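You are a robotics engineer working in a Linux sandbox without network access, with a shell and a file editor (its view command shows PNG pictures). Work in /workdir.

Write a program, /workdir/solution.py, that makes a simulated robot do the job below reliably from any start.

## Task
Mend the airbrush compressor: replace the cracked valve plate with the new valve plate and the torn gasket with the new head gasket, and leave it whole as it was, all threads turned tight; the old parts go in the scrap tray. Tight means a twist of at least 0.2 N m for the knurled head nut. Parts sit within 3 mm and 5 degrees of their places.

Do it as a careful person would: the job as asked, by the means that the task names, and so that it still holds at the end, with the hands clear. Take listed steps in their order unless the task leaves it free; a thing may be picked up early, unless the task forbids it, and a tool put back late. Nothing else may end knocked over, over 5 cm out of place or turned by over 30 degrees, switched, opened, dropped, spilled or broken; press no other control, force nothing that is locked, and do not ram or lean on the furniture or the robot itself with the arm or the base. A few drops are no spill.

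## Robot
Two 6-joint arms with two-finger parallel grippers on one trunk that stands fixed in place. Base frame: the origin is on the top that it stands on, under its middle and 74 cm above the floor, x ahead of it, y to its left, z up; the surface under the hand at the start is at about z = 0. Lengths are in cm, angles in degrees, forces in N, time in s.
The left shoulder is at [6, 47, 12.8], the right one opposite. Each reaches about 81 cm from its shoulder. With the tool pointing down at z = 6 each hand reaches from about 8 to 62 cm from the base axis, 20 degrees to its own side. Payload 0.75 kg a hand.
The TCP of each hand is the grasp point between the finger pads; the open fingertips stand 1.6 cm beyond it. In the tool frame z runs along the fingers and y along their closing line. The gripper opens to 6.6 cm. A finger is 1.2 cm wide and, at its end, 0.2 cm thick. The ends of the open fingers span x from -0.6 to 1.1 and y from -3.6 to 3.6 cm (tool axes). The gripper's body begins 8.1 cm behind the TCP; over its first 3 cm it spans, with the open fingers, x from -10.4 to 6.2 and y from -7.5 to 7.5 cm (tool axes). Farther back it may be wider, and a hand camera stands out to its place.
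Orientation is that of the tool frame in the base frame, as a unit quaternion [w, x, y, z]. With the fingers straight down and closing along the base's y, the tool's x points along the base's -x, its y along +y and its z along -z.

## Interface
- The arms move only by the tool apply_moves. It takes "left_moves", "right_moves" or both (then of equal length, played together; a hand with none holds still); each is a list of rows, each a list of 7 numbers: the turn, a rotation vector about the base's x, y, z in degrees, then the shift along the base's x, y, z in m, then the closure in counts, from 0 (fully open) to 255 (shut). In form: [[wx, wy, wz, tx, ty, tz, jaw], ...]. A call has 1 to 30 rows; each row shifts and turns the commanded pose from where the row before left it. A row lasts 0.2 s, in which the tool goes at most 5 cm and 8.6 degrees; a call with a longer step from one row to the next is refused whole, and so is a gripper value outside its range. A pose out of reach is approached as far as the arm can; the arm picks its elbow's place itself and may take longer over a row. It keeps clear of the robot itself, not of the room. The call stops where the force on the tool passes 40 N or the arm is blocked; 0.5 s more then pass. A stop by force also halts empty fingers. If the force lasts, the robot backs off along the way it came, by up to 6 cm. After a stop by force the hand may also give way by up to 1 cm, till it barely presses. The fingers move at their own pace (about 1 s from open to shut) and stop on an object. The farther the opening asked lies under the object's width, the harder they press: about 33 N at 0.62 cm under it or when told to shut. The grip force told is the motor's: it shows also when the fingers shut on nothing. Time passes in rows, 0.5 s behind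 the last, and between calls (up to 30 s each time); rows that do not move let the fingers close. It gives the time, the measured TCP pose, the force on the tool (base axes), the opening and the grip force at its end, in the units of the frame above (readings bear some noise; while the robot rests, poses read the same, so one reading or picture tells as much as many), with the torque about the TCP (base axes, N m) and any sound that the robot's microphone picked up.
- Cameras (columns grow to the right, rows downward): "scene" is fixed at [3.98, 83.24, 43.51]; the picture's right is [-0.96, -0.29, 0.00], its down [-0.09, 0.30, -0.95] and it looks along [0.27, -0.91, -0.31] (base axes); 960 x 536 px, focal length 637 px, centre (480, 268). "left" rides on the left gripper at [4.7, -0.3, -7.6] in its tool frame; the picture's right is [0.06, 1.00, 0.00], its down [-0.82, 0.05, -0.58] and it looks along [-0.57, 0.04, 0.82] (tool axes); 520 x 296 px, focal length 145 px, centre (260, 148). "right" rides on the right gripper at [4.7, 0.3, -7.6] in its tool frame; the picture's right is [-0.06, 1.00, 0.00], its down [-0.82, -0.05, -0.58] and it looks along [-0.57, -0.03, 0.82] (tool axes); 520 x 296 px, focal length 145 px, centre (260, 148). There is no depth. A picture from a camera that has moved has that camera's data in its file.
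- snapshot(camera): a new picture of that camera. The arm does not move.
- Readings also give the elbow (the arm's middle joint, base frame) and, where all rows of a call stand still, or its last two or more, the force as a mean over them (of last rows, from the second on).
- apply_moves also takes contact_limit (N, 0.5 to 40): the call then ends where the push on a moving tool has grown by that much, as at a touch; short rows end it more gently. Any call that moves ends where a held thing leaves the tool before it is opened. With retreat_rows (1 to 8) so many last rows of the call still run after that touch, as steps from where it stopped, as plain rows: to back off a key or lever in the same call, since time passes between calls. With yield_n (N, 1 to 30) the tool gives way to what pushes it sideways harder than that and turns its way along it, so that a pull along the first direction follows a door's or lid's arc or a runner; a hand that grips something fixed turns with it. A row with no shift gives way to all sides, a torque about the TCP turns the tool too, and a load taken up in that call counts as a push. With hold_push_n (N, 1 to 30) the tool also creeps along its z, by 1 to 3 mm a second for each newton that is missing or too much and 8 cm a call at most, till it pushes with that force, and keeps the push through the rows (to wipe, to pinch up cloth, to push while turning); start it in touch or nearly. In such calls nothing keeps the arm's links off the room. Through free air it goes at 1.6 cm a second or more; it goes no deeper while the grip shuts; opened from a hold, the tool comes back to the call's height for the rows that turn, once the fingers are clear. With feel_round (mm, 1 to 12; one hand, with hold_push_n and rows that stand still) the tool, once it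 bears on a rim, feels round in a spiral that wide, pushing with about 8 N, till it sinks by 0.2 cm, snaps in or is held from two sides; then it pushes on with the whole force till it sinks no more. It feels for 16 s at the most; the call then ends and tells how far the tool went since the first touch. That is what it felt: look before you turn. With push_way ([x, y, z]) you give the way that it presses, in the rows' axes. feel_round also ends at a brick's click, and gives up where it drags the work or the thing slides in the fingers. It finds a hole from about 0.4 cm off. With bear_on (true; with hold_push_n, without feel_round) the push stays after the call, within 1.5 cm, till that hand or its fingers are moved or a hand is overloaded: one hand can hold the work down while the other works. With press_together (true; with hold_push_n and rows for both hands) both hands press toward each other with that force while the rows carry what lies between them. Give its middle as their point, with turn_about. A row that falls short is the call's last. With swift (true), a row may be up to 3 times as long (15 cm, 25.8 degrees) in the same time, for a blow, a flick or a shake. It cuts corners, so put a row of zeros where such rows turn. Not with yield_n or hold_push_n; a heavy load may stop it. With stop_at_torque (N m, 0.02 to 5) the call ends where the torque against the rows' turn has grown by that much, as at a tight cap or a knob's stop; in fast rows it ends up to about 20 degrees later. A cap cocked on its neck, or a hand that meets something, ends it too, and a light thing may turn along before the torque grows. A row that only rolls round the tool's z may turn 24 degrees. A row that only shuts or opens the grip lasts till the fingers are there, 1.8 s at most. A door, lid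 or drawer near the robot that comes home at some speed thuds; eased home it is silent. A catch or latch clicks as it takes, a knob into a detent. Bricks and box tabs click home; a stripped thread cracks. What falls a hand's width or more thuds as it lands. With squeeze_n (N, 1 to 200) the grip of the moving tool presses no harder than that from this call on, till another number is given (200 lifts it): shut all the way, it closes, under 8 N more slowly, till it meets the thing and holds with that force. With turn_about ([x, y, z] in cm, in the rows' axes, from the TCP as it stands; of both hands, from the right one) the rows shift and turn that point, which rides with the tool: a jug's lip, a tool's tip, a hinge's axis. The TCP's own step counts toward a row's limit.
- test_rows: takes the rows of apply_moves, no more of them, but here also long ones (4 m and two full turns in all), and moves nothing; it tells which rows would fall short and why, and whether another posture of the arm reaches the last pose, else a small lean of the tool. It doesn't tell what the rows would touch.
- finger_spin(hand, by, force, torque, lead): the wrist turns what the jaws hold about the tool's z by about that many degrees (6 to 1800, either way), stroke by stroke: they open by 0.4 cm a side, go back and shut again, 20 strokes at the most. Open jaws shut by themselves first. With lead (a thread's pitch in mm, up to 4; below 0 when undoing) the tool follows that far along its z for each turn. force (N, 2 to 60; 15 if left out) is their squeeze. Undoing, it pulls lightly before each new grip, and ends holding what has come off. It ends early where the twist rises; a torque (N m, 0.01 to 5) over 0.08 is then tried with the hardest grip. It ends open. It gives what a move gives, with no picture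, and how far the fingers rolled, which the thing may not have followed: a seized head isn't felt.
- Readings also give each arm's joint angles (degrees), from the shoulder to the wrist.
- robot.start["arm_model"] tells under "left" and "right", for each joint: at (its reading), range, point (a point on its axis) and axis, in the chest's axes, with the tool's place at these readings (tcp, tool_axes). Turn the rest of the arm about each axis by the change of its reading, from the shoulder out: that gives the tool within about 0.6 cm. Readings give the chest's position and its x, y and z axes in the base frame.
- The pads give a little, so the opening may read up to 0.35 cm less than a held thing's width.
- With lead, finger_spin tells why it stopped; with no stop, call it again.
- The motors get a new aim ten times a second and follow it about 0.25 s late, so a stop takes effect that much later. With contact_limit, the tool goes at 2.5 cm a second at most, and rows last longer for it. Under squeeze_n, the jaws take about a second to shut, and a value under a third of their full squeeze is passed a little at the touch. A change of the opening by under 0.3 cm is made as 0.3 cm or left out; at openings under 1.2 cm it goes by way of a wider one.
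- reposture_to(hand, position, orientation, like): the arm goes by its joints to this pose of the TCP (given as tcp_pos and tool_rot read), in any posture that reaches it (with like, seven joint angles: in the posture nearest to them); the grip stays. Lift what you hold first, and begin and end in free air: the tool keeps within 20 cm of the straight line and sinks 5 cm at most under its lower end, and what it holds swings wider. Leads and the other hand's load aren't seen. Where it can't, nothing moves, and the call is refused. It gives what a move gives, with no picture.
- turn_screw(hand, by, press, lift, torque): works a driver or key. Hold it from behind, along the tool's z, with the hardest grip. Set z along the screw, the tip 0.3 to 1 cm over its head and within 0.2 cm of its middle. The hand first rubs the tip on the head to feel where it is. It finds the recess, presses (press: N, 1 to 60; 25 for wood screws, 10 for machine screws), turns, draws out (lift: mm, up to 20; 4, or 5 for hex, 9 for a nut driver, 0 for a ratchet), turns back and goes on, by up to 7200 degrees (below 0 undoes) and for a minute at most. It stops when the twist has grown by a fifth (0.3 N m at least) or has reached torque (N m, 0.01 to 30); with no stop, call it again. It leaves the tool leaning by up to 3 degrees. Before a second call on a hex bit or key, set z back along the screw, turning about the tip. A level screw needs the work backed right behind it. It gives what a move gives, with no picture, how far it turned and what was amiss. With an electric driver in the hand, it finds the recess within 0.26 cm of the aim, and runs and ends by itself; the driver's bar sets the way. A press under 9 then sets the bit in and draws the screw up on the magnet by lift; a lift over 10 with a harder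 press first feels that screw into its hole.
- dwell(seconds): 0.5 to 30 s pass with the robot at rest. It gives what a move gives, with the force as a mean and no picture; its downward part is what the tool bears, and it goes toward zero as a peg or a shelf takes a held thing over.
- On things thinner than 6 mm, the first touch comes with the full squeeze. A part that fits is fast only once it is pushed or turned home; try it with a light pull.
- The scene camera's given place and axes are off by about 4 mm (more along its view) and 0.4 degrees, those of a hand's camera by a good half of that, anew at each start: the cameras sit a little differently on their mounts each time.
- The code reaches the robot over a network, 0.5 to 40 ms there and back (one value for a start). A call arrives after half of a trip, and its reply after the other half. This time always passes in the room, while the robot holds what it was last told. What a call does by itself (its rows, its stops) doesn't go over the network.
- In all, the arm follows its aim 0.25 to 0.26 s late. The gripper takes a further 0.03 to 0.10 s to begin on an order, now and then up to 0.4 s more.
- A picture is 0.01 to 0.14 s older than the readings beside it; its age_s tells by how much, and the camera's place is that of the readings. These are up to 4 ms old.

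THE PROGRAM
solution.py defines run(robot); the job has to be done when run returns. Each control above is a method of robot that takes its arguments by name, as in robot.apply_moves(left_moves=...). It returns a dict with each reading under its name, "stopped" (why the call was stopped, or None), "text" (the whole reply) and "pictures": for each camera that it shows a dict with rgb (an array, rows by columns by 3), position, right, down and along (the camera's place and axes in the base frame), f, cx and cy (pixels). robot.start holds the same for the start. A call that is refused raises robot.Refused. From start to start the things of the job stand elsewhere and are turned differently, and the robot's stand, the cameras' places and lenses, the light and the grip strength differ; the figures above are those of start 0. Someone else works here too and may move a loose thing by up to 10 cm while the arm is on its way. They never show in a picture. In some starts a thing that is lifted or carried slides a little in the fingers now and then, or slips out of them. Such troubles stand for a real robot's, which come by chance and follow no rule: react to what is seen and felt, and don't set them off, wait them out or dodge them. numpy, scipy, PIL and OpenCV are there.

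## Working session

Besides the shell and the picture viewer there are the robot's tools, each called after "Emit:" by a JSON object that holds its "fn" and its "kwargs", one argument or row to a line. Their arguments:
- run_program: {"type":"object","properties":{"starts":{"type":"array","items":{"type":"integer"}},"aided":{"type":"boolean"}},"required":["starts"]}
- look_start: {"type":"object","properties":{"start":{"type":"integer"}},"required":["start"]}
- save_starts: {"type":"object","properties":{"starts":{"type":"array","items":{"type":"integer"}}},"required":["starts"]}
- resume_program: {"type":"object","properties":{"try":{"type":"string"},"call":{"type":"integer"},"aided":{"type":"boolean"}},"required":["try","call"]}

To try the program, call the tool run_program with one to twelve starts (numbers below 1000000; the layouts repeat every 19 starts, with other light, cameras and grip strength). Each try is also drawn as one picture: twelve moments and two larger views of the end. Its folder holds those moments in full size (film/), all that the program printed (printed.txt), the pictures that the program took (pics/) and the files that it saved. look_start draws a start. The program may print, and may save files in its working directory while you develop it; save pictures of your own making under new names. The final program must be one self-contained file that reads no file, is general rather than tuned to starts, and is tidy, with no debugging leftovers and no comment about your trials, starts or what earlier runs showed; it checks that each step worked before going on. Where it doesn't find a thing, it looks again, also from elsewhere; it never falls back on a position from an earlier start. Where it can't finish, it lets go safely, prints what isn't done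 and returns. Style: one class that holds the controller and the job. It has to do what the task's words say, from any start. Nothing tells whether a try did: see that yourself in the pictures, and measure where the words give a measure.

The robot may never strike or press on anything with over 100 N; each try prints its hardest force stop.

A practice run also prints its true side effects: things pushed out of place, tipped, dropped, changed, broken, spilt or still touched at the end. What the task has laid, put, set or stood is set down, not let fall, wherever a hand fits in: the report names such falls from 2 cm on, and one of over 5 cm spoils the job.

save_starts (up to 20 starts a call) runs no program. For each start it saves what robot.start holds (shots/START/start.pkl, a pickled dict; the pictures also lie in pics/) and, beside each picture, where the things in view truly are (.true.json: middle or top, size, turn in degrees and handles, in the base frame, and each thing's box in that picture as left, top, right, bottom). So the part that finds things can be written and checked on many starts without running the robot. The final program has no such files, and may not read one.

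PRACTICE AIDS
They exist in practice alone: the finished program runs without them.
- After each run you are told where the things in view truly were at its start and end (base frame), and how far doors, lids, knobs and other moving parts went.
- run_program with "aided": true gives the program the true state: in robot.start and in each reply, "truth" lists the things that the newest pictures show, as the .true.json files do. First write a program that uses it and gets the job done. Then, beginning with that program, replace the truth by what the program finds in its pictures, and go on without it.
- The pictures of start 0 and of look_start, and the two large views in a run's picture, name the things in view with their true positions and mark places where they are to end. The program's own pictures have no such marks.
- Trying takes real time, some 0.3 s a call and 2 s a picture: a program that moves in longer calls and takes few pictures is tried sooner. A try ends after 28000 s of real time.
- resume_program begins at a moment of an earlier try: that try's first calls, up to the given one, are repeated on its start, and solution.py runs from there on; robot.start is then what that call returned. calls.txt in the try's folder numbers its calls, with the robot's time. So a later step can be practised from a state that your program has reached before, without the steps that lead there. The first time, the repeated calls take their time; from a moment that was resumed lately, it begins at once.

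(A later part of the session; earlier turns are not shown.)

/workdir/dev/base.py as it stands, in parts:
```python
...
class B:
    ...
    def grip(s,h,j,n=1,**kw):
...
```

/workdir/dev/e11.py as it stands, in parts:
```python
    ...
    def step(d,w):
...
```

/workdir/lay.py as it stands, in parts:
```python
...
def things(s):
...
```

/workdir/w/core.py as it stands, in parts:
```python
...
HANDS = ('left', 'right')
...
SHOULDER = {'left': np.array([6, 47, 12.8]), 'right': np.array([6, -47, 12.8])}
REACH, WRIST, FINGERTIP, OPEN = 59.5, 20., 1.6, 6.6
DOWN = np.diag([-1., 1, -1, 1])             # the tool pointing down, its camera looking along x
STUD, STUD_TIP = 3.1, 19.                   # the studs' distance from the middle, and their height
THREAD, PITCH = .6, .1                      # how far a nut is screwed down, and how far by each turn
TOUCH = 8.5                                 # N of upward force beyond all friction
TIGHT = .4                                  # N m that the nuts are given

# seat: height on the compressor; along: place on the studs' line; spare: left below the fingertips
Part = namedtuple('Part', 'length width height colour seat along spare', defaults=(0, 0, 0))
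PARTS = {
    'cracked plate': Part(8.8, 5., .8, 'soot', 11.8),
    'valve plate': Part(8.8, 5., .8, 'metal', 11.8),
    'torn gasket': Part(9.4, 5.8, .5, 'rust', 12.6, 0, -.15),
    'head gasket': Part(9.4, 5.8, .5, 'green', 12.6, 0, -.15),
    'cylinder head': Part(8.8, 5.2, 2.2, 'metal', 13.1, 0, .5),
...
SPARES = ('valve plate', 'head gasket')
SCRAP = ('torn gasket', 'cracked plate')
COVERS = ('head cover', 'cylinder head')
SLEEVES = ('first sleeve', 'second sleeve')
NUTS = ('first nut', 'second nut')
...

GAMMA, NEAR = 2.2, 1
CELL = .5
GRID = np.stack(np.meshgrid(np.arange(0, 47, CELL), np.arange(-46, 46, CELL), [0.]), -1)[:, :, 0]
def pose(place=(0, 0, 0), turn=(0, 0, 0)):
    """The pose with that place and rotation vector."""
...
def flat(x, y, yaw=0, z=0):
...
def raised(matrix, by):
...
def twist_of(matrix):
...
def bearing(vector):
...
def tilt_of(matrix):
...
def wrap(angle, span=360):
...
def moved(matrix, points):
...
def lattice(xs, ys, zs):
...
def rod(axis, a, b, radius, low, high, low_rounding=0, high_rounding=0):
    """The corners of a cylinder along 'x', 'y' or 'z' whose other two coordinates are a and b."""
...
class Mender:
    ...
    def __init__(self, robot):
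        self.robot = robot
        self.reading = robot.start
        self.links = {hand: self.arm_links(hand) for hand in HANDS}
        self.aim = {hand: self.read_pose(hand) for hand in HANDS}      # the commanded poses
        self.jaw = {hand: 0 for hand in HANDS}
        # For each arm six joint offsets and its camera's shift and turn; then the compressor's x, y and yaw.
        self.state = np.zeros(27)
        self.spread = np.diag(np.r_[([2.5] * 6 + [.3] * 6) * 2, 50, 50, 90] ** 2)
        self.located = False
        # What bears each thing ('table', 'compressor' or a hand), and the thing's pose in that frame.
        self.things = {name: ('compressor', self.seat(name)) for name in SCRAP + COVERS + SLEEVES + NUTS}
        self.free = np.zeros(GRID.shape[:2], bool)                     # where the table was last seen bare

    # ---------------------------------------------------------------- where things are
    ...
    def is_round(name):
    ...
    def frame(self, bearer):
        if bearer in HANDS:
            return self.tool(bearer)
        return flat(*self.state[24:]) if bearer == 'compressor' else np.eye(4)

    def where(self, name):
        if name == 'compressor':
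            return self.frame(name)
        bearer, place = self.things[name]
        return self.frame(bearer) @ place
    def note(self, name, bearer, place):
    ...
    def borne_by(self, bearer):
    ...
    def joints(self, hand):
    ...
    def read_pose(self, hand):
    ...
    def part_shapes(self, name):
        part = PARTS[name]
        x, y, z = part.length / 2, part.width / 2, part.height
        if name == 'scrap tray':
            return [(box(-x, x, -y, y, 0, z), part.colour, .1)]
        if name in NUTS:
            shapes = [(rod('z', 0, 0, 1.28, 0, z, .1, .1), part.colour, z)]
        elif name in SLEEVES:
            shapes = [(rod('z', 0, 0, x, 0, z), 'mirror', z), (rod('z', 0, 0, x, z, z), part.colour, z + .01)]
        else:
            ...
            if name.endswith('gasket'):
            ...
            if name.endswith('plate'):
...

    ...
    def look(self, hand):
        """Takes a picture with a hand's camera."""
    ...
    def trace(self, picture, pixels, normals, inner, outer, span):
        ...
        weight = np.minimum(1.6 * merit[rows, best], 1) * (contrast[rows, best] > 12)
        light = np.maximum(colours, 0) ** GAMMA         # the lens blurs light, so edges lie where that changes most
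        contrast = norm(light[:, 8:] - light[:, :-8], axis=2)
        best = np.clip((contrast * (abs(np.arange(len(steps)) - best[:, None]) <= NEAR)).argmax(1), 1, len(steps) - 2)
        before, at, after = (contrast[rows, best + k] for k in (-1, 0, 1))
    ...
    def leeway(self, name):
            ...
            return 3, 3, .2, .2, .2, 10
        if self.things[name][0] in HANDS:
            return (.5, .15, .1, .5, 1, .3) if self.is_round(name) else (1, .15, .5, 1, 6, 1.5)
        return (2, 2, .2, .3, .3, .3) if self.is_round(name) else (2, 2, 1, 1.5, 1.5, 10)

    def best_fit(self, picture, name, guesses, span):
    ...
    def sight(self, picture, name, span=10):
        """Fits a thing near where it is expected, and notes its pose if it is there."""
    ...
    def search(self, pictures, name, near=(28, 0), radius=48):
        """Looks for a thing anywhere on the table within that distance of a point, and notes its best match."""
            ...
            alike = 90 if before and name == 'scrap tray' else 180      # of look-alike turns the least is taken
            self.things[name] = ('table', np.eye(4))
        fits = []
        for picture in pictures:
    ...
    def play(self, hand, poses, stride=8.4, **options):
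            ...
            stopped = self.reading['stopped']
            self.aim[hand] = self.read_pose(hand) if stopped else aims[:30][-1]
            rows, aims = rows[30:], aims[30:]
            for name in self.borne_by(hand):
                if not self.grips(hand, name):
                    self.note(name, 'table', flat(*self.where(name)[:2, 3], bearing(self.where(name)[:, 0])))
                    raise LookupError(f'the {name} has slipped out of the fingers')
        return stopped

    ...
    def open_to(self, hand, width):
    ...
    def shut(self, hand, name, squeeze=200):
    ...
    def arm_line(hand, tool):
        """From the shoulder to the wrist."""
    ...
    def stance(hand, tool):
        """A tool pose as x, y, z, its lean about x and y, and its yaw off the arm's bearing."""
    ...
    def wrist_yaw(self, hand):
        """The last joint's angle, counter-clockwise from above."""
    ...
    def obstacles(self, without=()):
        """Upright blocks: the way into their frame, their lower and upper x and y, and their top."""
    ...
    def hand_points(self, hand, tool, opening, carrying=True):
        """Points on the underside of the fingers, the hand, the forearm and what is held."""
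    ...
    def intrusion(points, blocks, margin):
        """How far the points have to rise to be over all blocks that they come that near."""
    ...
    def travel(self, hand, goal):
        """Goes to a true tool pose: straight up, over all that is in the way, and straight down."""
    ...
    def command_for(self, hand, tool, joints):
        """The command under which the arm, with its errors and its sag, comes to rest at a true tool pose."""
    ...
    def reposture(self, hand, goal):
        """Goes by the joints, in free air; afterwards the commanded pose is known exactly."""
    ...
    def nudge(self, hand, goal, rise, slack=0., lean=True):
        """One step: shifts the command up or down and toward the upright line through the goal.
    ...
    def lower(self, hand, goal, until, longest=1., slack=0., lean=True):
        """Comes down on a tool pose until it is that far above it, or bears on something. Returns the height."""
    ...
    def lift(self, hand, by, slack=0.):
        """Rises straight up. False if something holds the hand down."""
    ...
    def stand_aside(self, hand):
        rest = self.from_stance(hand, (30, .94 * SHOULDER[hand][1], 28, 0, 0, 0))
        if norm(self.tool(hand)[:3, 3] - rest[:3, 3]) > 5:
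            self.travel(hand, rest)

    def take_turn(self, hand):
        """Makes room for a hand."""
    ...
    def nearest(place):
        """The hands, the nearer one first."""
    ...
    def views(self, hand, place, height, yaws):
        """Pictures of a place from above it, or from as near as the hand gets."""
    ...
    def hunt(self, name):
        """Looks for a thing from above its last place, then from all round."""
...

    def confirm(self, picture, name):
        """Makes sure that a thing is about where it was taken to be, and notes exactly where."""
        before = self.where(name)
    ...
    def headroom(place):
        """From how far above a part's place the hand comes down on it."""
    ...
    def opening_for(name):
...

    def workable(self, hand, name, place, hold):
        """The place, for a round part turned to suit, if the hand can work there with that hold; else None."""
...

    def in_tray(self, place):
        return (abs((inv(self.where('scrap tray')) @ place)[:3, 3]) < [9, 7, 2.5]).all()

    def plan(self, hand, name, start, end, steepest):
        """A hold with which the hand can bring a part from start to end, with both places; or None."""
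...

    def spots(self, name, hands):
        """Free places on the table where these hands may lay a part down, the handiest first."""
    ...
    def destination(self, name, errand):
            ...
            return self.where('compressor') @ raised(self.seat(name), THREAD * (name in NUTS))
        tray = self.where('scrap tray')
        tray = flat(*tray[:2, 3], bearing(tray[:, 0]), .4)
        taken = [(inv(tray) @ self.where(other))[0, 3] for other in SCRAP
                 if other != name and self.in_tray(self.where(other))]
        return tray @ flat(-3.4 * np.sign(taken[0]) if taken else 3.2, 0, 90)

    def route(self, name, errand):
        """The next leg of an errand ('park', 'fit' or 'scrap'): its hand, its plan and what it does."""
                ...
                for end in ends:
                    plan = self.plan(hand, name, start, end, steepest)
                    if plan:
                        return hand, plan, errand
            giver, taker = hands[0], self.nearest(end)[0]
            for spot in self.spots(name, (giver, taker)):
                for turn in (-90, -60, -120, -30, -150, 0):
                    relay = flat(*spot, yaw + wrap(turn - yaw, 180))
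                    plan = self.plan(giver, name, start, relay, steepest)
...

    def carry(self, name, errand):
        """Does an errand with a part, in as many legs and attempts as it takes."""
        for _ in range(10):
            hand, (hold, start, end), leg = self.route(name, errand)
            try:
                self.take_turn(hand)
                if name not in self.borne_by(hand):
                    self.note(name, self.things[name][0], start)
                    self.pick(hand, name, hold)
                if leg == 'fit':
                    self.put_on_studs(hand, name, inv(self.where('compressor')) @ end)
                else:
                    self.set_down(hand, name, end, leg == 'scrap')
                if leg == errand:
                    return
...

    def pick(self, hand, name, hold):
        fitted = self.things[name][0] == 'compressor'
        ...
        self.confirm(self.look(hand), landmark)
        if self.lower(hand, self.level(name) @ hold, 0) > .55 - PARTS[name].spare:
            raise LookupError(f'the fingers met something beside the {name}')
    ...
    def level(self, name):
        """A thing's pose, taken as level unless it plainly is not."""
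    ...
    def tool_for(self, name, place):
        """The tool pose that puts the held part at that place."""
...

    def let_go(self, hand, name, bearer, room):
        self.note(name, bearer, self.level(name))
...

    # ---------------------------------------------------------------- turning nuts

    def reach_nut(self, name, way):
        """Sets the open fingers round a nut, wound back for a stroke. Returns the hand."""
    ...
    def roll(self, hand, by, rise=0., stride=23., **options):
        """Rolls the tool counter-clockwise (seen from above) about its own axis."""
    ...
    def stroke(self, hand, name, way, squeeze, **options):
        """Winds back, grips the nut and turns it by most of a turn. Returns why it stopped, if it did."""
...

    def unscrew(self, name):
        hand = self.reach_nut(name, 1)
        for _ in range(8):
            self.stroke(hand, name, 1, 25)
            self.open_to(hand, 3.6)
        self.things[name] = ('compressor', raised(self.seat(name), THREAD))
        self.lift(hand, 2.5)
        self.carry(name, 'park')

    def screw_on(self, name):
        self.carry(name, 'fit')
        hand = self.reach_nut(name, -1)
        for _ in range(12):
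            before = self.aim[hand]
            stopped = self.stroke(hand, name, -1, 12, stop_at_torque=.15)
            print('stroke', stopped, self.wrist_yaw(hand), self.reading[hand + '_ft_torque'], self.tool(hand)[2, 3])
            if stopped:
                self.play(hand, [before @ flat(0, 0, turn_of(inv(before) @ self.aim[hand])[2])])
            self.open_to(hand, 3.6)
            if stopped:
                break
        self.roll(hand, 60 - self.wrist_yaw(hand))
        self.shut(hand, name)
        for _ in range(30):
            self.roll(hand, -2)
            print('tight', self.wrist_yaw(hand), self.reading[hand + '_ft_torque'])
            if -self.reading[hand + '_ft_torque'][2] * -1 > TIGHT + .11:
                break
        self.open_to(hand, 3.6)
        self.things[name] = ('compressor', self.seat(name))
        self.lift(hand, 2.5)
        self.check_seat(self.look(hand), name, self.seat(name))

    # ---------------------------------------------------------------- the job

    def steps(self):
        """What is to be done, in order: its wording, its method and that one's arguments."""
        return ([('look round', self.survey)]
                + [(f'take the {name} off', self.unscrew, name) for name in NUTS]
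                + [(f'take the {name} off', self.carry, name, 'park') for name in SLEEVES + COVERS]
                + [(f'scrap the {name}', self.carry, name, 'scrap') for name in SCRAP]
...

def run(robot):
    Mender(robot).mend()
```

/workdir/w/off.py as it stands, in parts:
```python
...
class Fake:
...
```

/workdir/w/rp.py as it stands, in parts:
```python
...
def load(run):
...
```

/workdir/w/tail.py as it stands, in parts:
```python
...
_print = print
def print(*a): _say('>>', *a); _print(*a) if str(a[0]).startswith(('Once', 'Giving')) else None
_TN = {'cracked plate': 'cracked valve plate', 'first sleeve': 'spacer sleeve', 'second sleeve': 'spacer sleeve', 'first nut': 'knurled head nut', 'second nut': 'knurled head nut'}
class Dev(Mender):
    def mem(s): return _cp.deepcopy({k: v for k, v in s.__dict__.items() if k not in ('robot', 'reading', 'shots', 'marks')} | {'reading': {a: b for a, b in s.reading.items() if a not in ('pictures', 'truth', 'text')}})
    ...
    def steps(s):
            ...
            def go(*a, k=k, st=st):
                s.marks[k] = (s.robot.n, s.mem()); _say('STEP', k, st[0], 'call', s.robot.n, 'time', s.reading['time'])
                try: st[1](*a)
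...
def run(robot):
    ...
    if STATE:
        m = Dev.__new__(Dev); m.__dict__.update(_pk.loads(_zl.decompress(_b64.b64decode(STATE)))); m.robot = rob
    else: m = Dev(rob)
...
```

```bash
cd /workdir/w; cp core.py core_019.py; python3 - <<'EOF'
s=open('core.py').read()
def rep(a,b,n=1):
    global s
    assert s.count(a)==n,(s.count(a),a)
    s=s.replace(a,b)
rep("GAMMA, NEAR = 2.2, 1\n","")
rep("light = np.maximum(colours, 0) ** GAMMA         #","light = np.maximum(colours, 0) ** 2.2           #")
rep("best[:, None]) <= NEAR))","best[:, None]) <= 1))")
rep("""        # What bears each thing ('table', 'compressor' or a hand), and the thing's pose in that frame.
""","""        # What bears each thing (the table, the compressor, the tray or a hand), and the thing's pose in that frame.
""")
rep("""        self.free = np.zeros(GRID.shape[:2], bool)                     # where the table was last seen bare
""","""        self.lost = None                                               # a part whose place is in doubt
        self.free = np.zeros(GRID.shape[:2], bool)                     # where the table was last seen bare
""")
rep("""        return flat(*self.state[24:]) if bearer == 'compressor' else np.eye(4)

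    def where(self, name):
        if name == 'compressor':
            return self.frame(name)
""","""        return np.eye(4) if bearer == 'table' else self.where(bearer)

    def where(self, name):
        if name == 'compressor':
            return flat(*self.state[24:])
""")
rep("""[(rod('z', 0, 0, x, 0, z), 'mirror', z), (rod('z', 0, 0, x, z, z), part.colour, z + .01)]""","""[(rod('z', 0, 0, .812, 0, z), 'mirror', z), (rod('z', 0, 0, .812, z, z), part.colour, z + .01)]""")
rep("""        if self.things[name][0] in HANDS:
            return (.5, .15, .1, .5, 1, .3) if self.is_round(name) else (1, .15, .5, 1, 6, 1.5)
        return (2, 2, .2, .3, .3, .3) if self.is_round(name) else (2, 2, 1, 1.5, 1.5, 10)
""","""        bearer = self.things[name][0]
        if not self.is_round(name):
            return (1, .15, .5, 1, 6, 1.5) if bearer in HANDS else (2, 2, 1, 1.5, 1.5, 10)
        # A picture tells little of the height of so small a part.
        return (.5, .15, .01, .2, .2, .2) if bearer in HANDS else (2, 2, .1 if bearer == 'table' else .01, .2, .2, .2)
""")
rep("""            self.things[name] = ('table', np.eye(4))
""","""            self.things[name] = ('table', self.where(name) if before else np.eye(4))
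""")
rep("""            self.aim[hand] = self.read_pose(hand) if stopped else aims[:30][-1]
""","""            self.aim[hand] = self.command_for(hand, self.tool(hand), self.joints(hand)) if stopped else aims[:30][-1]
""")
rep("""                    self.note(name, 'table', flat(*self.where(name)[:2, 3], bearing(self.where(name)[:, 0])))
                    raise LookupError(f'the {name} has slipped out of the fingers')
""","""                    self.note(name, 'table', self.where(name))
                    self.lost = name
                    raise LookupError(f'the {name} has slipped out of the fingers')
""")
rep("""        if norm(self.tool(hand)[:3, 3] - rest[:3, 3]) > 5:
            self.travel(hand, rest)
""","""        if norm(self.tool(hand)[:3, 3] - rest[:3, 3]) > 5:
            self.travel(hand, rest)
            self.reposture(hand, self.aim[hand])
""")
rep("""    def confirm(self, picture, name):
""","""    def review_tray(self, hand):
        \"\"\"Finds the tray afresh and returns a picture of it. A full hand hides it, and so looks from both sides.\"\"\"
        tray = self.where('scrap tray')
        aside = np.cross([0, 0, 1], tray[:3, 3] - SHOULDER[hand])
        pictures = [picture for side in ((20, -20) if self.borne_by(hand) else (0,))
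                    for picture in self.views(hand, pose(aside * side / norm(aside)) @ tray, 24, (0,))]
        if not self.search(pictures, 'scrap tray', tray[:2, 3], 24):
            self.hunt('scrap tray')
        return pictures[-1]

    def retrieve(self, name):
        \"\"\"Finds a lost part: on the studs if it was over them, else wherever it lies.\"\"\"
        last, seat = self.where(name), self.destination(name, 'fit')
        if norm(last[:2, 3] - seat[:2, 3]) < 3:
            self.note(name, 'compressor', seat)
            for picture in self.views(self.nearest(seat)[0], seat, 23, (0, 60, -60)):
                if self.sits(picture, name):
                    return
        self.note(name, 'table', flat(*last[:2, 3], bearing(last[:, 0])))
        self.hunt(name)

    def sits(self, picture, name):
        \"\"\"Whether the picture shows a part of the compressor right where it is noted.\"\"\"
        seat = self.things[name]
        seen = self.sight(picture, name)
        off = twist_of(inv(seat[1]) @ self.things[name][1])
        self.things[name] = seat
        return seen and norm(off[:2]) < .4 and abs(off[2]) < .35 and norm(off[3:5]) < 5

    def confirm(self, picture, name):
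""")
a=s.index("    def workable(self"); b=s.index("    def in_tray(")
s=s[:a]+'''    def workable(self, hand, name, place, hold, margin):
        """The place, for a round part turned to suit, if the hand can work there with that hold; else None."""
        places = [place]
        if self.is_round(name):
            outward = bearing(place[:3, 3] - SHOULDER[hand])
            places = [flat(*place[:2, 3], outward + off, place[2, 3]) for off in (0, 30, -30, 60, -60, 90, -90, 140, -140)]
        blocks = self.obstacles((name, 'scrap tray') if self.in_tray(place) else (name,))
        for place in places:
            tool = place @ hold
            lines = [self.arm_line(hand, raised(tool, height)) for height in (0, self.headroom(place))]
            spare = margin * (place[2, 3] < 10)
            if (norm(lines[1]) > REACH - spare or norm(lines[0][:2]) < 15 + spare
                    or abs(self.stance(hand, tool)[5]) > 155 - 5 * spare):
                continue
            points = self.hand_points(hand, raised(tool, max(0, -place[2, 3])), self.opening_for(name), False)
            if place[2, 3] > 10 or self.intrusion(points, blocks, margin) < .3 - .3 * margin:
                return place
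        return None

'''+s[b:]
a=s.index("    def plan(self"); b=s.index("    def spots(")
s=s[:a]+'''    def plan(self, hand, name, start, end, steepest, margin=.2):
        """A hold with which the hand can bring a part from start to end, with both places; or None.

        A part is laid down with a wider margin than it takes to pick it up again.
        """
        if name in self.borne_by(hand):
            hold = inv(self.things[name][1])
            end = self.workable(hand, name, end, hold, .7)
            return None if end is None else (hold, start, end)
        upper = start if start[2, 3] > end[2, 3] else end
        ahead = 180 * (abs(self.stance(hand, upper @ DOWN)[5]) > 90)
        for lean in sorted(range(-steepest, steepest + 1, 4), key=lambda lean: abs(lean - .1)):
            for yaw in (0,) if self.is_round(name) else (ahead, 180 - ahead):
                hold = self.hold(name, lean, yaw)
                first = self.workable(hand, name, start, hold, margin)
                last = None if first is None else self.workable(hand, name, end, hold, MARGIN)
                if last is not None:
                    return hold, first, last
        return None

'''+s[b:]
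rep("TOUCH = 8.5 ","MARGIN = 1.3                                # room round the hand where it lays a part down\nTOUCH = 8.5 ")
rep("""        tray = self.where('scrap tray')
        tray = flat(*tray[:2, 3], bearing(tray[:, 0]), .4)
        taken = [(inv(tray) @ self.where(other))[0, 3] for other in SCRAP
                 if other != name and self.in_tray(self.where(other))]
        return tray @ flat(-3.4 * np.sign(taken[0]) if taken else 3.2, 0, 90)
""","""        taken = [self.things[other][1][0, 3] for other in self.borne_by('scrap tray')]
        return self.where('scrap tray') @ flat(np.copysign(3.4, -taken[0]) if taken else 3.2, 0, 90, .4)
""")
rep("""            for spot in self.spots(name, (giver, taker)):
                for turn in (-90, -60, -120, -30, -150, 0):
""","""            for spot in self.spots(name, (giver, taker)):
                for turn in (-90, -60, -120, -30, -150, 0):
""")
rep("plan = self.plan(hand, name, start, end, steepest)\n        self.things[name] = before","plan = self.plan(hand, name, start, end, steepest, MARGIN)\n        self.things[name] = before")
a=s.index("    def carry(self"); b=s.index("    def pick(")
s=s[:a]+'''    def carry(self, name, errand):
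        """Does an errand with a part, in as many legs as it takes."""
        for _ in range(4):
            if self.things[name][0] == {'park': 'table', 'fit': 'compressor', 'scrap': 'scrap tray'}[errand]:
                return
            hand, (hold, start, end), leg = self.route(name, errand)
            self.take_turn(hand)
            if name not in self.borne_by(hand):
                self.note(name, self.things[name][0], start)
                self.pick(hand, name, hold)
            {'park': self.set_down, 'fit': self.put_on_studs, 'scrap': self.put_in_tray}[leg](hand, name, end)
        raise LookupError(f'the {name} has not got to its place')

'''+s[b:]
rep("> .55 - PARTS[name].spare:","> .7:")
a=s.index("    def let_go(self"); b=s.index("    # ---------------------------------------------------------------- turning nuts")
s=s[:a]+'''    def let_go(self, hand, name, bearer, place, room):
        self.note(name, bearer, place)
        self.open_to(hand, PARTS[name].width + room)
        self.lift(hand, PARTS[name].height + 1.5)

    def set_down(self, hand, name, place, in_tray=False):
        self.travel(hand, raised(self.tool_for(name, place), 3.5))
        self.sight(self.look(hand), name)
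        if self.lower(hand, self.tool_for(name, place), -1) > (1.3 if in_tray else .8):
            self.free[norm(GRID - place[:3, 3], axis=-1) < 4] = False
            raise LookupError(f'something is in the way of the {name}')
        self.let_go(hand, name, 'table', self.level(name), .7 if in_tray else 1.4)
        self.confirm(self.look(hand), name)

    def put_in_tray(self, hand, name, place):
        slot = inv(self.where('scrap tray')) @ place
        self.review_tray(hand)
        if norm((self.where('scrap tray') @ slot - place)[:3, 3]) > 2:
            raise LookupError('the scrap tray has moved')
        self.set_down(hand, name, self.where('scrap tray') @ slot, True)
        self.review_tray(hand)
        if not self.in_tray(self.where(name)):
            raise LookupError(f'the {name} is not in the tray')
        self.note(name, 'scrap tray', self.where(name))

    def put_on_studs(self, hand, name, place):
        """Brings the held part over the studs, feels it onto them, lets it down and checks that it sits."""
        seat = inv(self.where('compressor')) @ place
        entry = STUD_TIP - seat[2, 3]

        def goal(aside=(0, 0)):
            return self.tool_for(name, self.where('compressor') @ seat @ flat(*aside))

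        def watch():
            picture = self.look(hand)
            self.sight(picture, name)
            self.confirm(picture, 'compressor')

        self.travel(hand, raised(goal(), entry + 1.9))
        for aside in PROBES:
            watch()
            self.lower(hand, goal(aside), entry + 1, .3)
            watch()
            self.lower(hand, goal(aside), entry + .45, .15, lean=False)
            watch()
            for _ in range(6):
                if norm(goal(aside)[:2, 3] - self.tool(hand)[:2, 3]) < .05:
                    break
                self.nudge(hand, goal(aside), -.03, lean=False)
            height = self.lower(hand, goal(aside), entry - .7, .15, lean=False)
            if self.is_round(name):
                holes = [(0, 0, 0)]
                if height > entry + .15:    # it hangs lower in the fingers than was thought
                    self.note(name, hand, raised(self.where(name), entry - height))
            else:
                holes = [(-STUD, 0, 0), (STUD, 0, 0)]
                self.sight(self.look(hand), name)
            if moved(self.where(name), holes)[:, 2].max() < STUD_TIP - .4:
                break
            self.lift(hand, 2.2)
        else:
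            raise LookupError(f'the {name} does not go onto the studs')
        if self.lower(hand, goal(aside), -1, .7, .08, False) > (.35 if name in NUTS else .5):
            raise LookupError(f'the {name} sticks on the studs')
        self.let_go(hand, name, 'compressor', self.where('compressor') @ seat, 1.4)
        self.check_seat(hand, name)

    def check_seat(self, hand, name):
        picture = self.look(hand)
        if not (self.sight(picture, 'compressor') and self.sits(picture, name)):
            self.lost = name
            raise LookupError(f'the {name} is not seen in its place')

'''+s[b:]
rep("# seat: height on","""# Where a part's holes are tried, one after the other, relative to where the studs are seen.
PROBES = [(0, 0)] * 2 + [(radius * np.cos(angle), radius * np.sin(angle)) for radius, count in ((.15, 4), (.28, 8))
                         for angle in np.arange(count) * 2 * np.pi / count]

# seat: height on""")
a=s.index("    def unscrew(self"); b=s.index("def run(robot)")
s=s[:a]+'''    def unscrew(self, name):
        if self.things[name][0] == 'compressor':
            hand = self.reach_nut(name, 1)
            for squeeze in (200, *[20] * 7):
                self.stroke(hand, name, 1, squeeze)
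                self.open_to(hand, 3.6)
            self.things[name] = ('compressor', raised(self.seat(name), THREAD))
            self.lift(hand, 2.5)
        self.carry(name, 'park')

    def tighten(self, hand, name):
        """Turns a nut on by small steps with the hardest grip. True once it bears the full twist."""
        self.roll(hand, 120 - self.wrist_yaw(hand))
        self.shut(hand, name)
        for _ in range(40):
            self.roll(hand, -2)
            twist = self.reading[hand + '_ft_torque'] @ -self.read_pose(hand)[:3, 2]
            print('tight', self.wrist_yaw(hand), twist, self.reading[hand + '_grip_width'])
            if twist > TIGHT:
                break
        self.open_to(hand, 3.6)
        return twist > TIGHT

    def screw_on(self, name):
        self.carry(name, 'fit')
        hand = self.reach_nut(name, -1)
        for _ in range(12):
            stopped = self.stroke(hand, name, -1, 12, stop_at_torque=.15)
            print('stroke', stopped, self.wrist_yaw(hand), self.reading[hand + '_ft_torque'], self.tool(hand)[2, 3])
            self.open_to(hand, 3.6)
            if stopped and self.tighten(hand, name):
                break
        else:
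            raise LookupError(f'the {name} does not get tight')
        self.things[name] = ('compressor', self.seat(name))
        self.lift(hand, 2.5)
        self.check_seat(hand, name)
        self.stand_aside(hand)

    # ---------------------------------------------------------------- the job

    def steps(self):
        """What is to be done, in order: its wording, its method and that one's arguments."""
        return ([('look round', self.survey)]
                + [(f'take the {name} off', self.unscrew, name) for name in NUTS]
                + [(f'take the {name} off', self.carry, name, 'park') for name in SLEEVES + COVERS]
                + [(f'scrap the {name}', self.carry, name, 'scrap') for name in SCRAP]
                + [(f'fit the {name}', self.carry, name, 'fit') for name in SPARES + COVERS[::-1] + SLEEVES]
                + [(f'screw the {name} tight', self.screw_on, name) for name in NUTS])

    def recover(self):
        """After a trouble: opens fingers that hold no part, draws a held part off the studs and finds a lost one."""
        for hand in HANDS:
            if self.jaw[hand] == 255 and not self.borne_by(hand):
                self.open_to(hand, self.reading[hand + '_grip_width'] + 1)
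            for name in self.borne_by(hand):
                place = inv(self.where('compressor')) @ self.where(name)
                if norm(place[:2, 3]) < 4:
                    self.lift(hand, self.headroom(place), .06)
        if self.lost:
            self.retrieve(self.lost)
            self.lost = None

    def persist(self, step, *arguments):
        """Does a step, beginning it anew after each trouble. Returns whether it is done."""
        for attempt in range(10):
            try:
                if attempt:
                    self.recover()
                step(*arguments)
                return True
            except LookupError as trouble:
                print(f'Once more: {trouble}.')
            except (RuntimeError, self.robot.Refused) as trouble:
                print(f'Giving up: {trouble}.')
                break
        return False

    def withdraw(self):
        """Lays down what the hands hold and takes them clear."""
        self.lost = None
        self.recover()
        for hand in HANDS:
            for name in self.borne_by(hand):
                self.carry(name, 'park')
            self.stand_aside(hand)

    def mend(self):
        steps = self.steps()
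        while steps and self.persist(*steps[0][1:]):
            print(f'Done: {steps.pop(0)[0]}.')
        if steps:
            print(f'Not done: {", ".join(step[0] for step in steps)}.')
        self.persist(self.withdraw)


'''+s[b:]
rep("TIGHT = .4                                  # N m that the nuts are given","TIGHT = .5                                  # N m read at a tight nut, of which about .12 is the wrist's friction")
open('core.py','w').write(s)
t=open('tail.py').read()
t=t.replace("s.marks[k] = (s.robot.n, s.mem());","s.marks.setdefault(k, (s.robot.n, s.mem()));").replace("m.__dict__.update(_pk.loads","m.lost = None; m.__dict__.update(_pk.loads")
t=t.replace("startswith(('Once', 'Giving'))","startswith(('Once', 'Giving', 'Not'))")
open('tail.py','w').write(t)
EOF
python3 -c "import core"; head -50 t7.py; echo ----; head -40 t8.py; ls ../shots | head -30; cat ../shots/0/*true.json | head -c 1500
```

```text
from rp import *
import collections
runs=['019_start%d'%k for k in (0,4,7,9,13,15)]
data=[]
for run in runs:
    L=load(run); a,b=L['marks'][1][0],L['marks'].get(3,[9999])[0]
    for n in sorted(k for k in L['shots'] if a<k<b):
        m,p=at(run,n)
        if m.tool(p['hand'])[2,3]<12 or m.borne_by(p['hand']) or norm(m.tool(p['hand'])[:2,3]-m.state[24:26])>6: continue
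        mt,seen,w=m.best_fit(p,'compressor',[m.where('compressor')],10)
        if mt>.4: data.append((run,m,p,seen))
orig=Mender.part_shapes
for var in (None,(1.28,1.25,0),(1.28,1.22,0),(1.28,1.28,.1)):
    def ps(s,name):
        sh=orig(s,name)
        if name in NUTS and var: sh=[(rod('z',0,0,var[0],0,1.3-max(var[2],.1)),'mirror',1.3),(rod('z',0,0,var[1],1.3-var[2],1.3,0,var[2]),'brass',1.31)]+sh[1:]
        return sh
    Mender.part_shapes=ps; out=[]
    for run,m,p,seen in data:
        m.leeway=lambda name:(2,2,2,.1,.1,.1)
        for name in set(m.borne_by('compressor'))&set(NUTS):
            m2,s2,_=m.best_fit(p,name,[m.where(name)],4)
            if m2>.3 and norm(s2[:3,3])<16:
                d=inv(m.things[name][1])@inv(seen)@s2; ray=(inv(seen)@s2)[:3,3]-inv(seen)[:3,3]; lat=d[:3,3]-ray*d[2,3]/ray[2]
                out.append(np.r_[d[2,3],m2,lat[:2]@ray[:2]/norm(ray[:2])])
    print(var,len(out),np.mean(out,0),np.std(out,0))
----
from rp import *
for run,name,errand in (('019_start13','valve plate','fit'),('019_start15','torn gasket','scrap')):
    L=load(run); n=max(k for k in L['shots']); m,p=at(run,n); m.sight(p,name); start=m.where(name); print(run,twist_of(start))
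    end=m.destination(name,errand)
    for lean in (0,4,-4,8,-8,12,-12,16):
      for yaw in (0,180):
        hold=m.hold(name,lean,yaw); o=[]
        for place in (start,end):
            tool=place@hold; hand='right'
            lines=[m.arm_line(hand,raised(tool,h)) for h in (0,m.headroom(place))]
            pts=m.hand_points(hand,tool,m.opening_for(name),False)
            bl=m.obstacles((name,'scrap tray',*SCRAP) if m.in_tray(place) else (name,))
            ins=[m.intrusion(pts,[b],.5) for b in bl]
            o.append('reach %.1f yaw %.0f intr %.1f (%d)'%(norm(lines[1]),m.stance(hand,tool)[5],max(ins),np.argmax(ins)))
        print(lean,yaw,o)
0
1
10
11
12
13
14
15
16
17
18
2
3
4
5
6
7
8
9cat: '../shots/0/*true.json': No such file or directory
```

```bash
cd /workdir/w; ls ../shots/0 ../pics | head; f=$(find ../shots/0 ../pics -name '*true.json' | head -1); echo $f; python3 - <<EOF
import json
for t in json.load(open("$f"))['things'] if isinstance(json.load(open("$f")),dict) else json.load(open("$f")): print(t)
EOF
cat ../lay.py | head -30
```

```text
../pics:

../shots/0:
pics
start.pkl
../shots/0/pics/000_scene.true.json
{'name': 'airbrush compressor', 'centre': [27.9, 3.1, 9.5], 'size': [28.4, 15.0, 19.0], 'yaw': -106.0, 'tilt': 0, 'foot_top_z': [0.0, 19.0], 'box': [402, 235, 557, 394]}
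{'name': 'valve plate', 'centre': [28.7, 27.9, 2.0], 'size': [8.8, 5.0, 0.8], 'yaw': -94.0, 'tilt': 0, 'foot_top_z': [1.6, 2.4], 'box': [373, 421, 449, 480]}
{'name': 'head gasket', 'centre': [38.3, 27.3, 1.9], 'size': [9.4, 5.8, 0.5], 'yaw': -94.0, 'tilt': 0, 'foot_top_z': [1.6, 2.1], 'box': [292, 406, 380, 463]}
{'name': 'cylinder head', 'centre': [29.3, 2.7, 14.2], 'size': [8.8, 5.2, 2.2], 'yaw': -106.0, 'tilt': 0, 'foot_top_z': [13.1, 15.3], 'box': [442, 262, 507, 293]}
{'name': 'head cover', 'centre': [29.3, 2.7, 15.9], 'size': [9.2, 5.6, 1.2], 'yaw': -106.0, 'tilt': 0, 'foot_top_z': [15.3, 16.4], 'box': [440, 248, 509, 278]}
{'name': 'spacer sleeve', 'centre': [30.2, 5.6, 16.9], 'size': [1.6, 1.6, 1.2], 'yaw': -106.0, 'tilt': 0, 'foot_top_z': [16.3, 17.5], 'box': [457, 258, 469, 266]}
{'name': 'spacer sleeve', 'centre': [28.5, -0.3, 16.9], 'size': [1.6, 1.6, 1.2], 'yaw': -106.0, 'tilt': 0, 'foot_top_z': [16.3, 17.5], 'box': [482, 247, 493, 255]}
{'name': 'knurled head nut', 'centre': [30.2, 5.6, 18.1], 'size': [2.6, 2.6, 1.3], 'yaw': -106.0, 'tilt': 0, 'foot_top_z': [17.5, 18.8], 'box': [453, 244, 472, 259]}
{'name': 'knurled head nut', 'centre': [28.5, -0.3, 18.1], 'size': [2.6, 2.6, 1.3], 'yaw': -106.0, 'tilt': 0, 'foot_top_z': [17.5, 18.8], 'box': [478, 234, 497, 248]}
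{'name': 'cracked valve plate', 'centre': [29.3, 2.7, 12.2], 'size': [8.8, 5.0, 0.8], 'yaw': -106.0, 'tilt': 0, 'foot_top_z': [11.8, 12.6], 'box': [443, 280, 506, 302]}
{'name': 'torn gasket', 'centre': [29.3, 2.7, 12.8], 'size': [9.4, 5.8, 0.5], 'yaw': -106.0, 'tilt': 0, 'foot_top_z': [12.6, 13.1], 'box': [439, 274, 510, 298]}
{'name': 'scrap tray inside', 'top': [35.2, -29.5, 0.4], 'size': [14.0, 18.0], 'yaw': -111.0}
{'name': 'spares board', 'centre': [33.5, 27.6, 0.8], 'size': [13.0, 18.0, 1.6], 'yaw': -94.0, 'tilt': 0, 'foot_top_z': [0.0, 1.6], 'box': [273, 416, 469, 510]}
{'name': 'scrap tray', 'centre': [35.2, -29.5, 1.3], 'size': [15.0, 19.0, 2.5], 'yaw': -111.0, 'tilt': 0, 'foot_top_z': [0.0, 2.5], 'box': [435, 264, 554, 289]}
{'name': 'compressor leaflet', 'centre': [62.6, 0.0, 13.3], 'size': [42.0, 19.3, 26.5], 'yaw': -90.0, 'tilt': 0, 'foot_top_z': [0.0, 26.5], 'box': [137, 150, 394, 400]}
import json,pickle,numpy as np
def things(s):
    T={}
    for c in ('scene','left','right'):
        for x in json.load(open(f'shots/{s}/pics/000_{c}.true.json'))['things']:
            if 'size' in x: T[(x['name'],tuple(x.get('centre',x.get('top'))))]=x
    return list(T.values())
if __name__=='__main__':
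  for s in range(19):
    T=things(s)
    g=lambda n:[x for x in T if x['name']==n]
    c=g('head cover')[0]
    out=[]
    for sh in ([6,47],[6,-47]):
        out.append([round(float(np.hypot(*(np.array(x['centre'][:2])-sh))),1) for x in [c]+g('knurled head nut')])
    print(s,c['centre'][:2],c['yaw'],out)
```

```bash
cd /workdir/w; cat > plan_test.py <<'EOF'
from off import *
import json,random
def things(s):
    T={}
    for c in ('scene','left','right'):
        for x in json.load(open(f'/workdir/shots/{s}/pics/000_{c}.true.json'))['things']:
            if 'size' in x and 'centre' in x: T[x['name']]=x
    return T
class P(Mender):
    def take_turn(s,h): pass
    def jit(s): return flat(*s.rng.normal(0,.25,2),s.rng.normal(0,1.2),s.rng.normal(0,.15))
    def pick(s,hand,name,hold): s.things[name]=(hand,inv(hold)); s.o.append('%s%s%d'%(name.split()[0][:3]+name.split()[1][:1],':'+hand[0],round(tilt_of(hold@DOWN))))
    def set_down(s,hand,name,place,t=False): s.things[name]=('table',place@s.jit()); s.o[-1]+='(%.0f,%.0f)'%tuple(place[:2,3])
    def put_in_tray(s,hand,name,place): s.note(name,'scrap tray',place)
    def put_on_studs(s,hand,name,place): s.note(name,'compressor',place)
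def sim(k,seed=0,move=False):
    T=things(k); m=P(Fake(k)); m.rng=np.random.default_rng(seed); m.o=[]
    c=T['head cover']; m.state[24:]=*(np.array(c['centre'][:2])+m.rng.normal(0,.3,2)),c['yaw']; m.located=True
    for n in SPARES: m.things[n]=('table',flat(*T[n]['centre'][:2],c['yaw']+wrap(T[n]['yaw']-c['yaw'],180),1.6))
    t=T['scrap tray']; m.things['scrap tray']=('table',flat(*t['centre'][:2],t['yaw']+90))
    m.free[:]=True
    for n in ('spares board','scrap tray'):
        t=T[n]; w=moved(inv(flat(*t['centre'][:2],t['yaw'])),GRID)[...,:2]; m.free&=(abs(w)>np.array(t['size'][:2])/2+.5).any(-1)
    m.free&=GRID[...,0]<46; m.free&=norm(GRID[...,:2],axis=-1)>7
    for st in m.steps()[1:]:
        name=st[2]; errand=st[3] if len(st)>3 else 'park' if st[1]==m.unscrew else 'fit'
        if move and m.things[name][0]=='table':
            for _ in range(50):
                p=pose((*m.rng.normal(0,5,2),0))@m.where(name)@flat(0,0,m.rng.normal(0,15)); x,y=np.array(PARTS[name][:2])/2
                if m.intrusion(moved(p,lattice((-x,0,x),(-y,0,y),(0,))),m.obstacles((name,)),1.5)<0 and norm((p-m.where(name))[:2,3])<10: m.things[name]=('table',p); break
        try: m.carry(name,errand)
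        except Exception as e: m.o.append('FAIL %s at %s'%(e,twist_of(m.where(name)))); break
    return m
if __name__=='__main__':
  for k in range(19):
    t=time.time(); m=sim(k); print(k,' '.join(m.o),'%.0fs'%(time.time()-t))
EOF
python3 plan_test.py
```

```text
0 firn:l12(21,16) secn:r12(22,-16) firs:l0(14,17) secs:r4(15,-16) heac:l0(16,26) cylh:l0(8,30) torg:r12 crap:r12 valp:l0 heag:l0 cylh:l0 heac:l0 firs:l0 secs:r4 firn:l4 secn:r8 0s
1 firn:r12(14,-20) secn:r8(6,-16) firs:r12(30,-14) secs:r0(18,-26) heac:r0(9,-28) cylh:r8(16,-37) torg:r0 crap:r0 valp:l8 heag:l8 cylh:r4 heac:r0 firs:r8 secs:r0 firn:r8 secn:r4 0s
2 firn:l0(20,16) secn:r12(14,-16) firs:l0(12,17) secs:r12(30,-14) heac:r0(12,-25) cylh:r8(6,-18) torg:r0 crap:r0 valp:l4 heag:l4 cylh:r0 heac:r0 firs:l0 secs:r4 firn:l0 secn:r8 0s
3 firn:l8(14,16) secn:r4(16,-16) firs:l0(8,18) secs:r0(9,-16) heac:l0(9,28) cylh:l0(24,40) torg:r8 crap:r8 valp:l0 heag:l0 cylh:l0 heac:l0 firs:l0 secs:r0 firn:l4 secn:r0 0s
4 firn:r12(22,-16) secn:r0(15,-16) firs:r12(15,-24) secs:r0(8,-16) heac:r8(12,-32) cylh:r4(22,-7) torg:r4 crap:r4 valp:l8(14,0) valp:r4 heag:l0(14,0) heag:r4 cylh:r4 heac:r4 firs:r12 secs:r0 firn:r12 secn:r0 0s
5 firn:l0(21,16) secn:r12(22,-16) firs:l0(14,17) secs:r4(15,-16) heac:l4(16,26) cylh:l4(8,30) torg:r12 crap:r12 valp:l4 heag:l4 cylh:l4 heac:l4 firs:l0 secs:r4 firn:l0 secn:r8 0s
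6 firn:l4(14,17) secn:r8(18,-16) firs:l4(6,17) secs:r8(22,-20) heac:r0(9,-16) cylh:r0(9,-30) torg:r0 crap:r0 valp:l12 heag:l12 cylh:r0 heac:r0 firs:l4 secs:r4 firn:l4 secn:r4 0sTraceback (most recent call last):
  File "/workdir/w/plan_test.py", line 36, in <module>
    t=time.time(); m=sim(k); print(k,' '.join(m.o),'%.0fs'%(time.time()-t))
                     ~~~^^^
  File "/workdir/w/plan_test.py", line 20, in sim
    t=T['scrap tray']; m.things['scrap tray']=('table',flat(*t['centre'][:2],t['yaw']+90))
      ~^^^^^^^^^^^^^^
KeyError: 'scrap tray'
```

```bash
cd /workdir/w; python3 - <<'EOF'
s=open('plan_test.py').read()
s=s.replace("    return T\n","    T.setdefault('scrap tray',dict(centre=[33,-25,1.3],yaw=-100,size=[15,19,2.5])); return T\n")
open('plan_test.py','w').write(s)
EOF
python3 plan_test.py | tail -12; python3 - <<'EOF'
from plan_test import *
for k in range(19):
    T=things(k); print(k,[(n[:5],T[n]['centre'][:2],T[n]['yaw']) for n in ('scrap tray','spares board')],end='; ')
    for seed in range(1,7):
        m=sim(k,seed,seed>3)
        if 'FAIL' in m.o[-1] or len(m.o)>18: print('\n   ',seed,len(m.o),' '.join(m.o[-6:]),end='')
    print()
EOF
```

```text
7 firn:l16(26,17) secn:l0(18,17) firs:l0(20,24) secs:l12(30,23) heac:l0(9,17) cylh:l0(12,29) torg:l0(14,-8) torg:r0 crap:l0(14,-8) crap:r0 valp:l0 heag:l0 cylh:l0 heac:l0 firs:l0 secs:l8 firn:l8 secn:l0 1s
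8 firn:l12(20,17) secn:r12(15,-18) firs:l0(12,17) secs:r12(30,-16) heac:l0(15,26) cylh:l0(14,10) torg:r0 crap:r0 valp:l0 heag:l0 cylh:l0 heac:l0 firs:l0 secs:r0 firn:l8 secn:r8 0s
9 firn:l12(18,23) secn:l12(12,18) firs:l12(34,17) secs:l0(6,16) heac:l0(14,30) cylh:l0(6,24) torg:l12(15,-4) torg:r0 crap:l12(15,-4) crap:r0 valp:l0 heag:l0 cylh:l0 heac:l0 firs:l8 secs:l0 firn:l8 secn:l4 2s
10 firn:l12(18,17) secn:l12(18,24) firs:l0(10,17) secs:l0(10,24) heac:l0(16,34) cylh:l16(18,8) torg:l8(15,-2) torg:r0 crap:l8(15,-2) crap:r0 valp:l0 heag:l0 cylh:l8 heac:l0 firs:l0 secs:l0 firn:l8 secn:l8 0s
11 firn:l12(14,17) secn:r4(20,-16) firs:l12(30,16) secs:r4(12,-16) heac:l0(15,26) cylh:l4(20,38) torg:r8 crap:r8 valp:l0 heag:l0 cylh:l0 heac:l0 firs:l4 secs:r4 firn:l8 secn:r4 0s
12 firn:l4(21,16) secn:r12(16,-19) firs:l0(14,17) secs:r12(32,-16) heac:r8(8,-16) cylh:r0(15,-28) torg:r0 crap:r0 valp:l4 heag:l4 cylh:r0 heac:r4 firs:l0 secs:r8 firn:l0 secn:r8 0s
13 firn:r12(22,-16) secn:r0(20,-22) firs:r12(15,-16) secs:r0(12,-22) heac:r8(16,-31) cylh:r8(8,-13) torg:r8 crap:r8 valp:l0(15,0) valp:r8 heag:l0(15,0) heag:r8 cylh:r8 heac:r8 firs:r12 secs:r0 firn:r12 secn:r0 0s
14 firn:r8(16,-16) secn:r12(22,-22) firs:r8(9,-16) secs:r0(14,-22) heac:r0(16,-31) cylh:r0(8,-26) torg:r0 crap:r0 valp:l16 heag:l16 cylh:r0 heac:r0 firs:r8 secs:r0 firn:r8 secn:r8 0s
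15 firn:l12(14,17) secn:l12(33,18) firs:l8(18,24) secs:l0(10,24) heac:l4(14,34) cylh:l0(6,18) torg:l8(15,0) torg:r8 crap:l8(15,0) crap:r8 valp:l0 heag:l0 cylh:l0 heac:l0 firs:l0 secs:l0 firn:l8 secn:l8 0s
16 firn:l0(18,16) secn:r12(14,-16) firs:l0(10,17) secs:r12(28,-14) heac:l0(10,26) cylh:l4(14,8) torg:r0 crap:r0 valp:l0 heag:l0 cylh:l4 heac:l0 firs:l0 secs:r0 firn:l0 secn:r8 0s
17 firn:l12(24,17) secn:l0(16,17) firs:l0(18,24) secs:l0(9,17) heac:l0(9,26) cylh:l8(15,36) torg:r12 crap:r12 valp:l0 heag:l0 cylh:l8 heac:l0 firs:l0 secs:l0 firn:l8 secn:l0 0s
18 firn:l12(20,17) secn:l0(12,17) firs:l8(20,24) secs:l0(12,24) heac:l0(16,34) cylh:l4(14,8) torg:l8(12,-8) torg:r0 crap:l8(12,-8) crap:r0 valp:l0 heag:l0 cylh:l4 heac:l0 firs:l0 secs:l0 firn:l8 secn:l0 1s
0 [('scrap', [35.2, -29.5], -111.0), ('spare', [33.5, 27.6], -94.0)]; 
1 [('scrap', [33.6, -28.1], -87.0), ('spare', [32.9, 27.7], -80.0)]; 
2 [('scrap', [30.9, -28.5], -78.0), ('spare', [33.0, 26.0], -84.0)]; 
3 [('scrap', [25.5, -28.1], -82.0), ('spare', [27.0, 26.2], -86.0)]; 
4 [('scrap', [29.7, -32.2], -94.0), ('spare', [32.9, 20.4], -103.0)]; 
    4 19 heac:r12(21,-6) heac:r4 firs:r12 secs:r0 firn:r12 secn:r0
5 [('scrap', [34.9, -29.4], -101.0), ('spare', [34.1, 27.5], -85.0)]; 
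6 [('scrap', [28.4, -33.1], -81.0), ('spare', [28.8, 23.0], -91.0)]; 
    5 11 cylh:r4(16,-7) torg:r0 crap:r0 valp:l12 heag:l12 FAIL neither hand can bring the cylinder head to its place at [ 10.84  -6.85   0.12   0.     0.   -76.85]
7 [('scrap', [33, -25], -100), ('spare', [32.6, 36.3], -91.0)]; 
8 [('scrap', [34.8, -29.7], -83.0), ('spare', [32.5, 27.5], -101.0)]; 
9 [('scrap', [33.8, -24.6], -79.0), ('spare', [33.9, 30.0], -91.0)]; 
    5 19 cylh:l4 heac:l0 firs:l0 secs:l0 firn:l8 secn:l8
    6 19 cylh:l8 heac:l0 firs:l0 secs:l0 firn:l8 secn:l8
10 [('scrap', [33, -25], -100), ('spare', [34.0, 37.0], -93.0)]; 
11 [('scrap', [31.4, -30.1], -101.0), ('spare', [34.0, 27.5], -106.0)]; 
12 [('scrap', [35.2, -30.1], -68.0), ('spare', [32.9, 27.5], -73.0)]; 
13 [('scrap', [34.1, -32.4], -104.0), ('spare', [32.5, 19.9], -98.0)]; 
    6 20 heac:r20(21,-7) heac:r8 firs:r16 secs:r0 firn:r16 secn:r0
14 [('scrap', [34.3, -33.9], -82.0), ('spare', [33.7, 22.5], -84.0)]; 
15 [('scrap', [31.8, -24.3], -110.0), ('spare', [31.8, 32.4], -76.0)]; 
    6 19 cylh:l8 heac:l0 firs:l8 secs:l0 firn:l0 secn:l20
16 [('scrap', [29.9, -30.4], -116.0), ('spare', [28.4, 26.8], -96.0)]; 
    6 11 cylh:l4(14,8) torg:r4 crap:r4 valp:l0 heag:l0 FAIL neither hand can bring the cylinder head to its place at [  17.06    8.44   -0.26   -0.     -0.   -150.88]
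17 [('scrap', [33.5, -24.6], -87.0), ('spare', [32.6, 31.2], -82.0)]; 
18 [('scrap', [31.3, -24.2], -118.0), ('spare', [34.2, 32.4], -88.0)]; 
    5 13 torg:r8 crap:l12(15,-8) crap:r8 valp:l0 heag:l0 FAIL neither hand can bring the cylinder head to its place at [  13.57   -0.41    0.12   -0.     -0.   -101.01]
```

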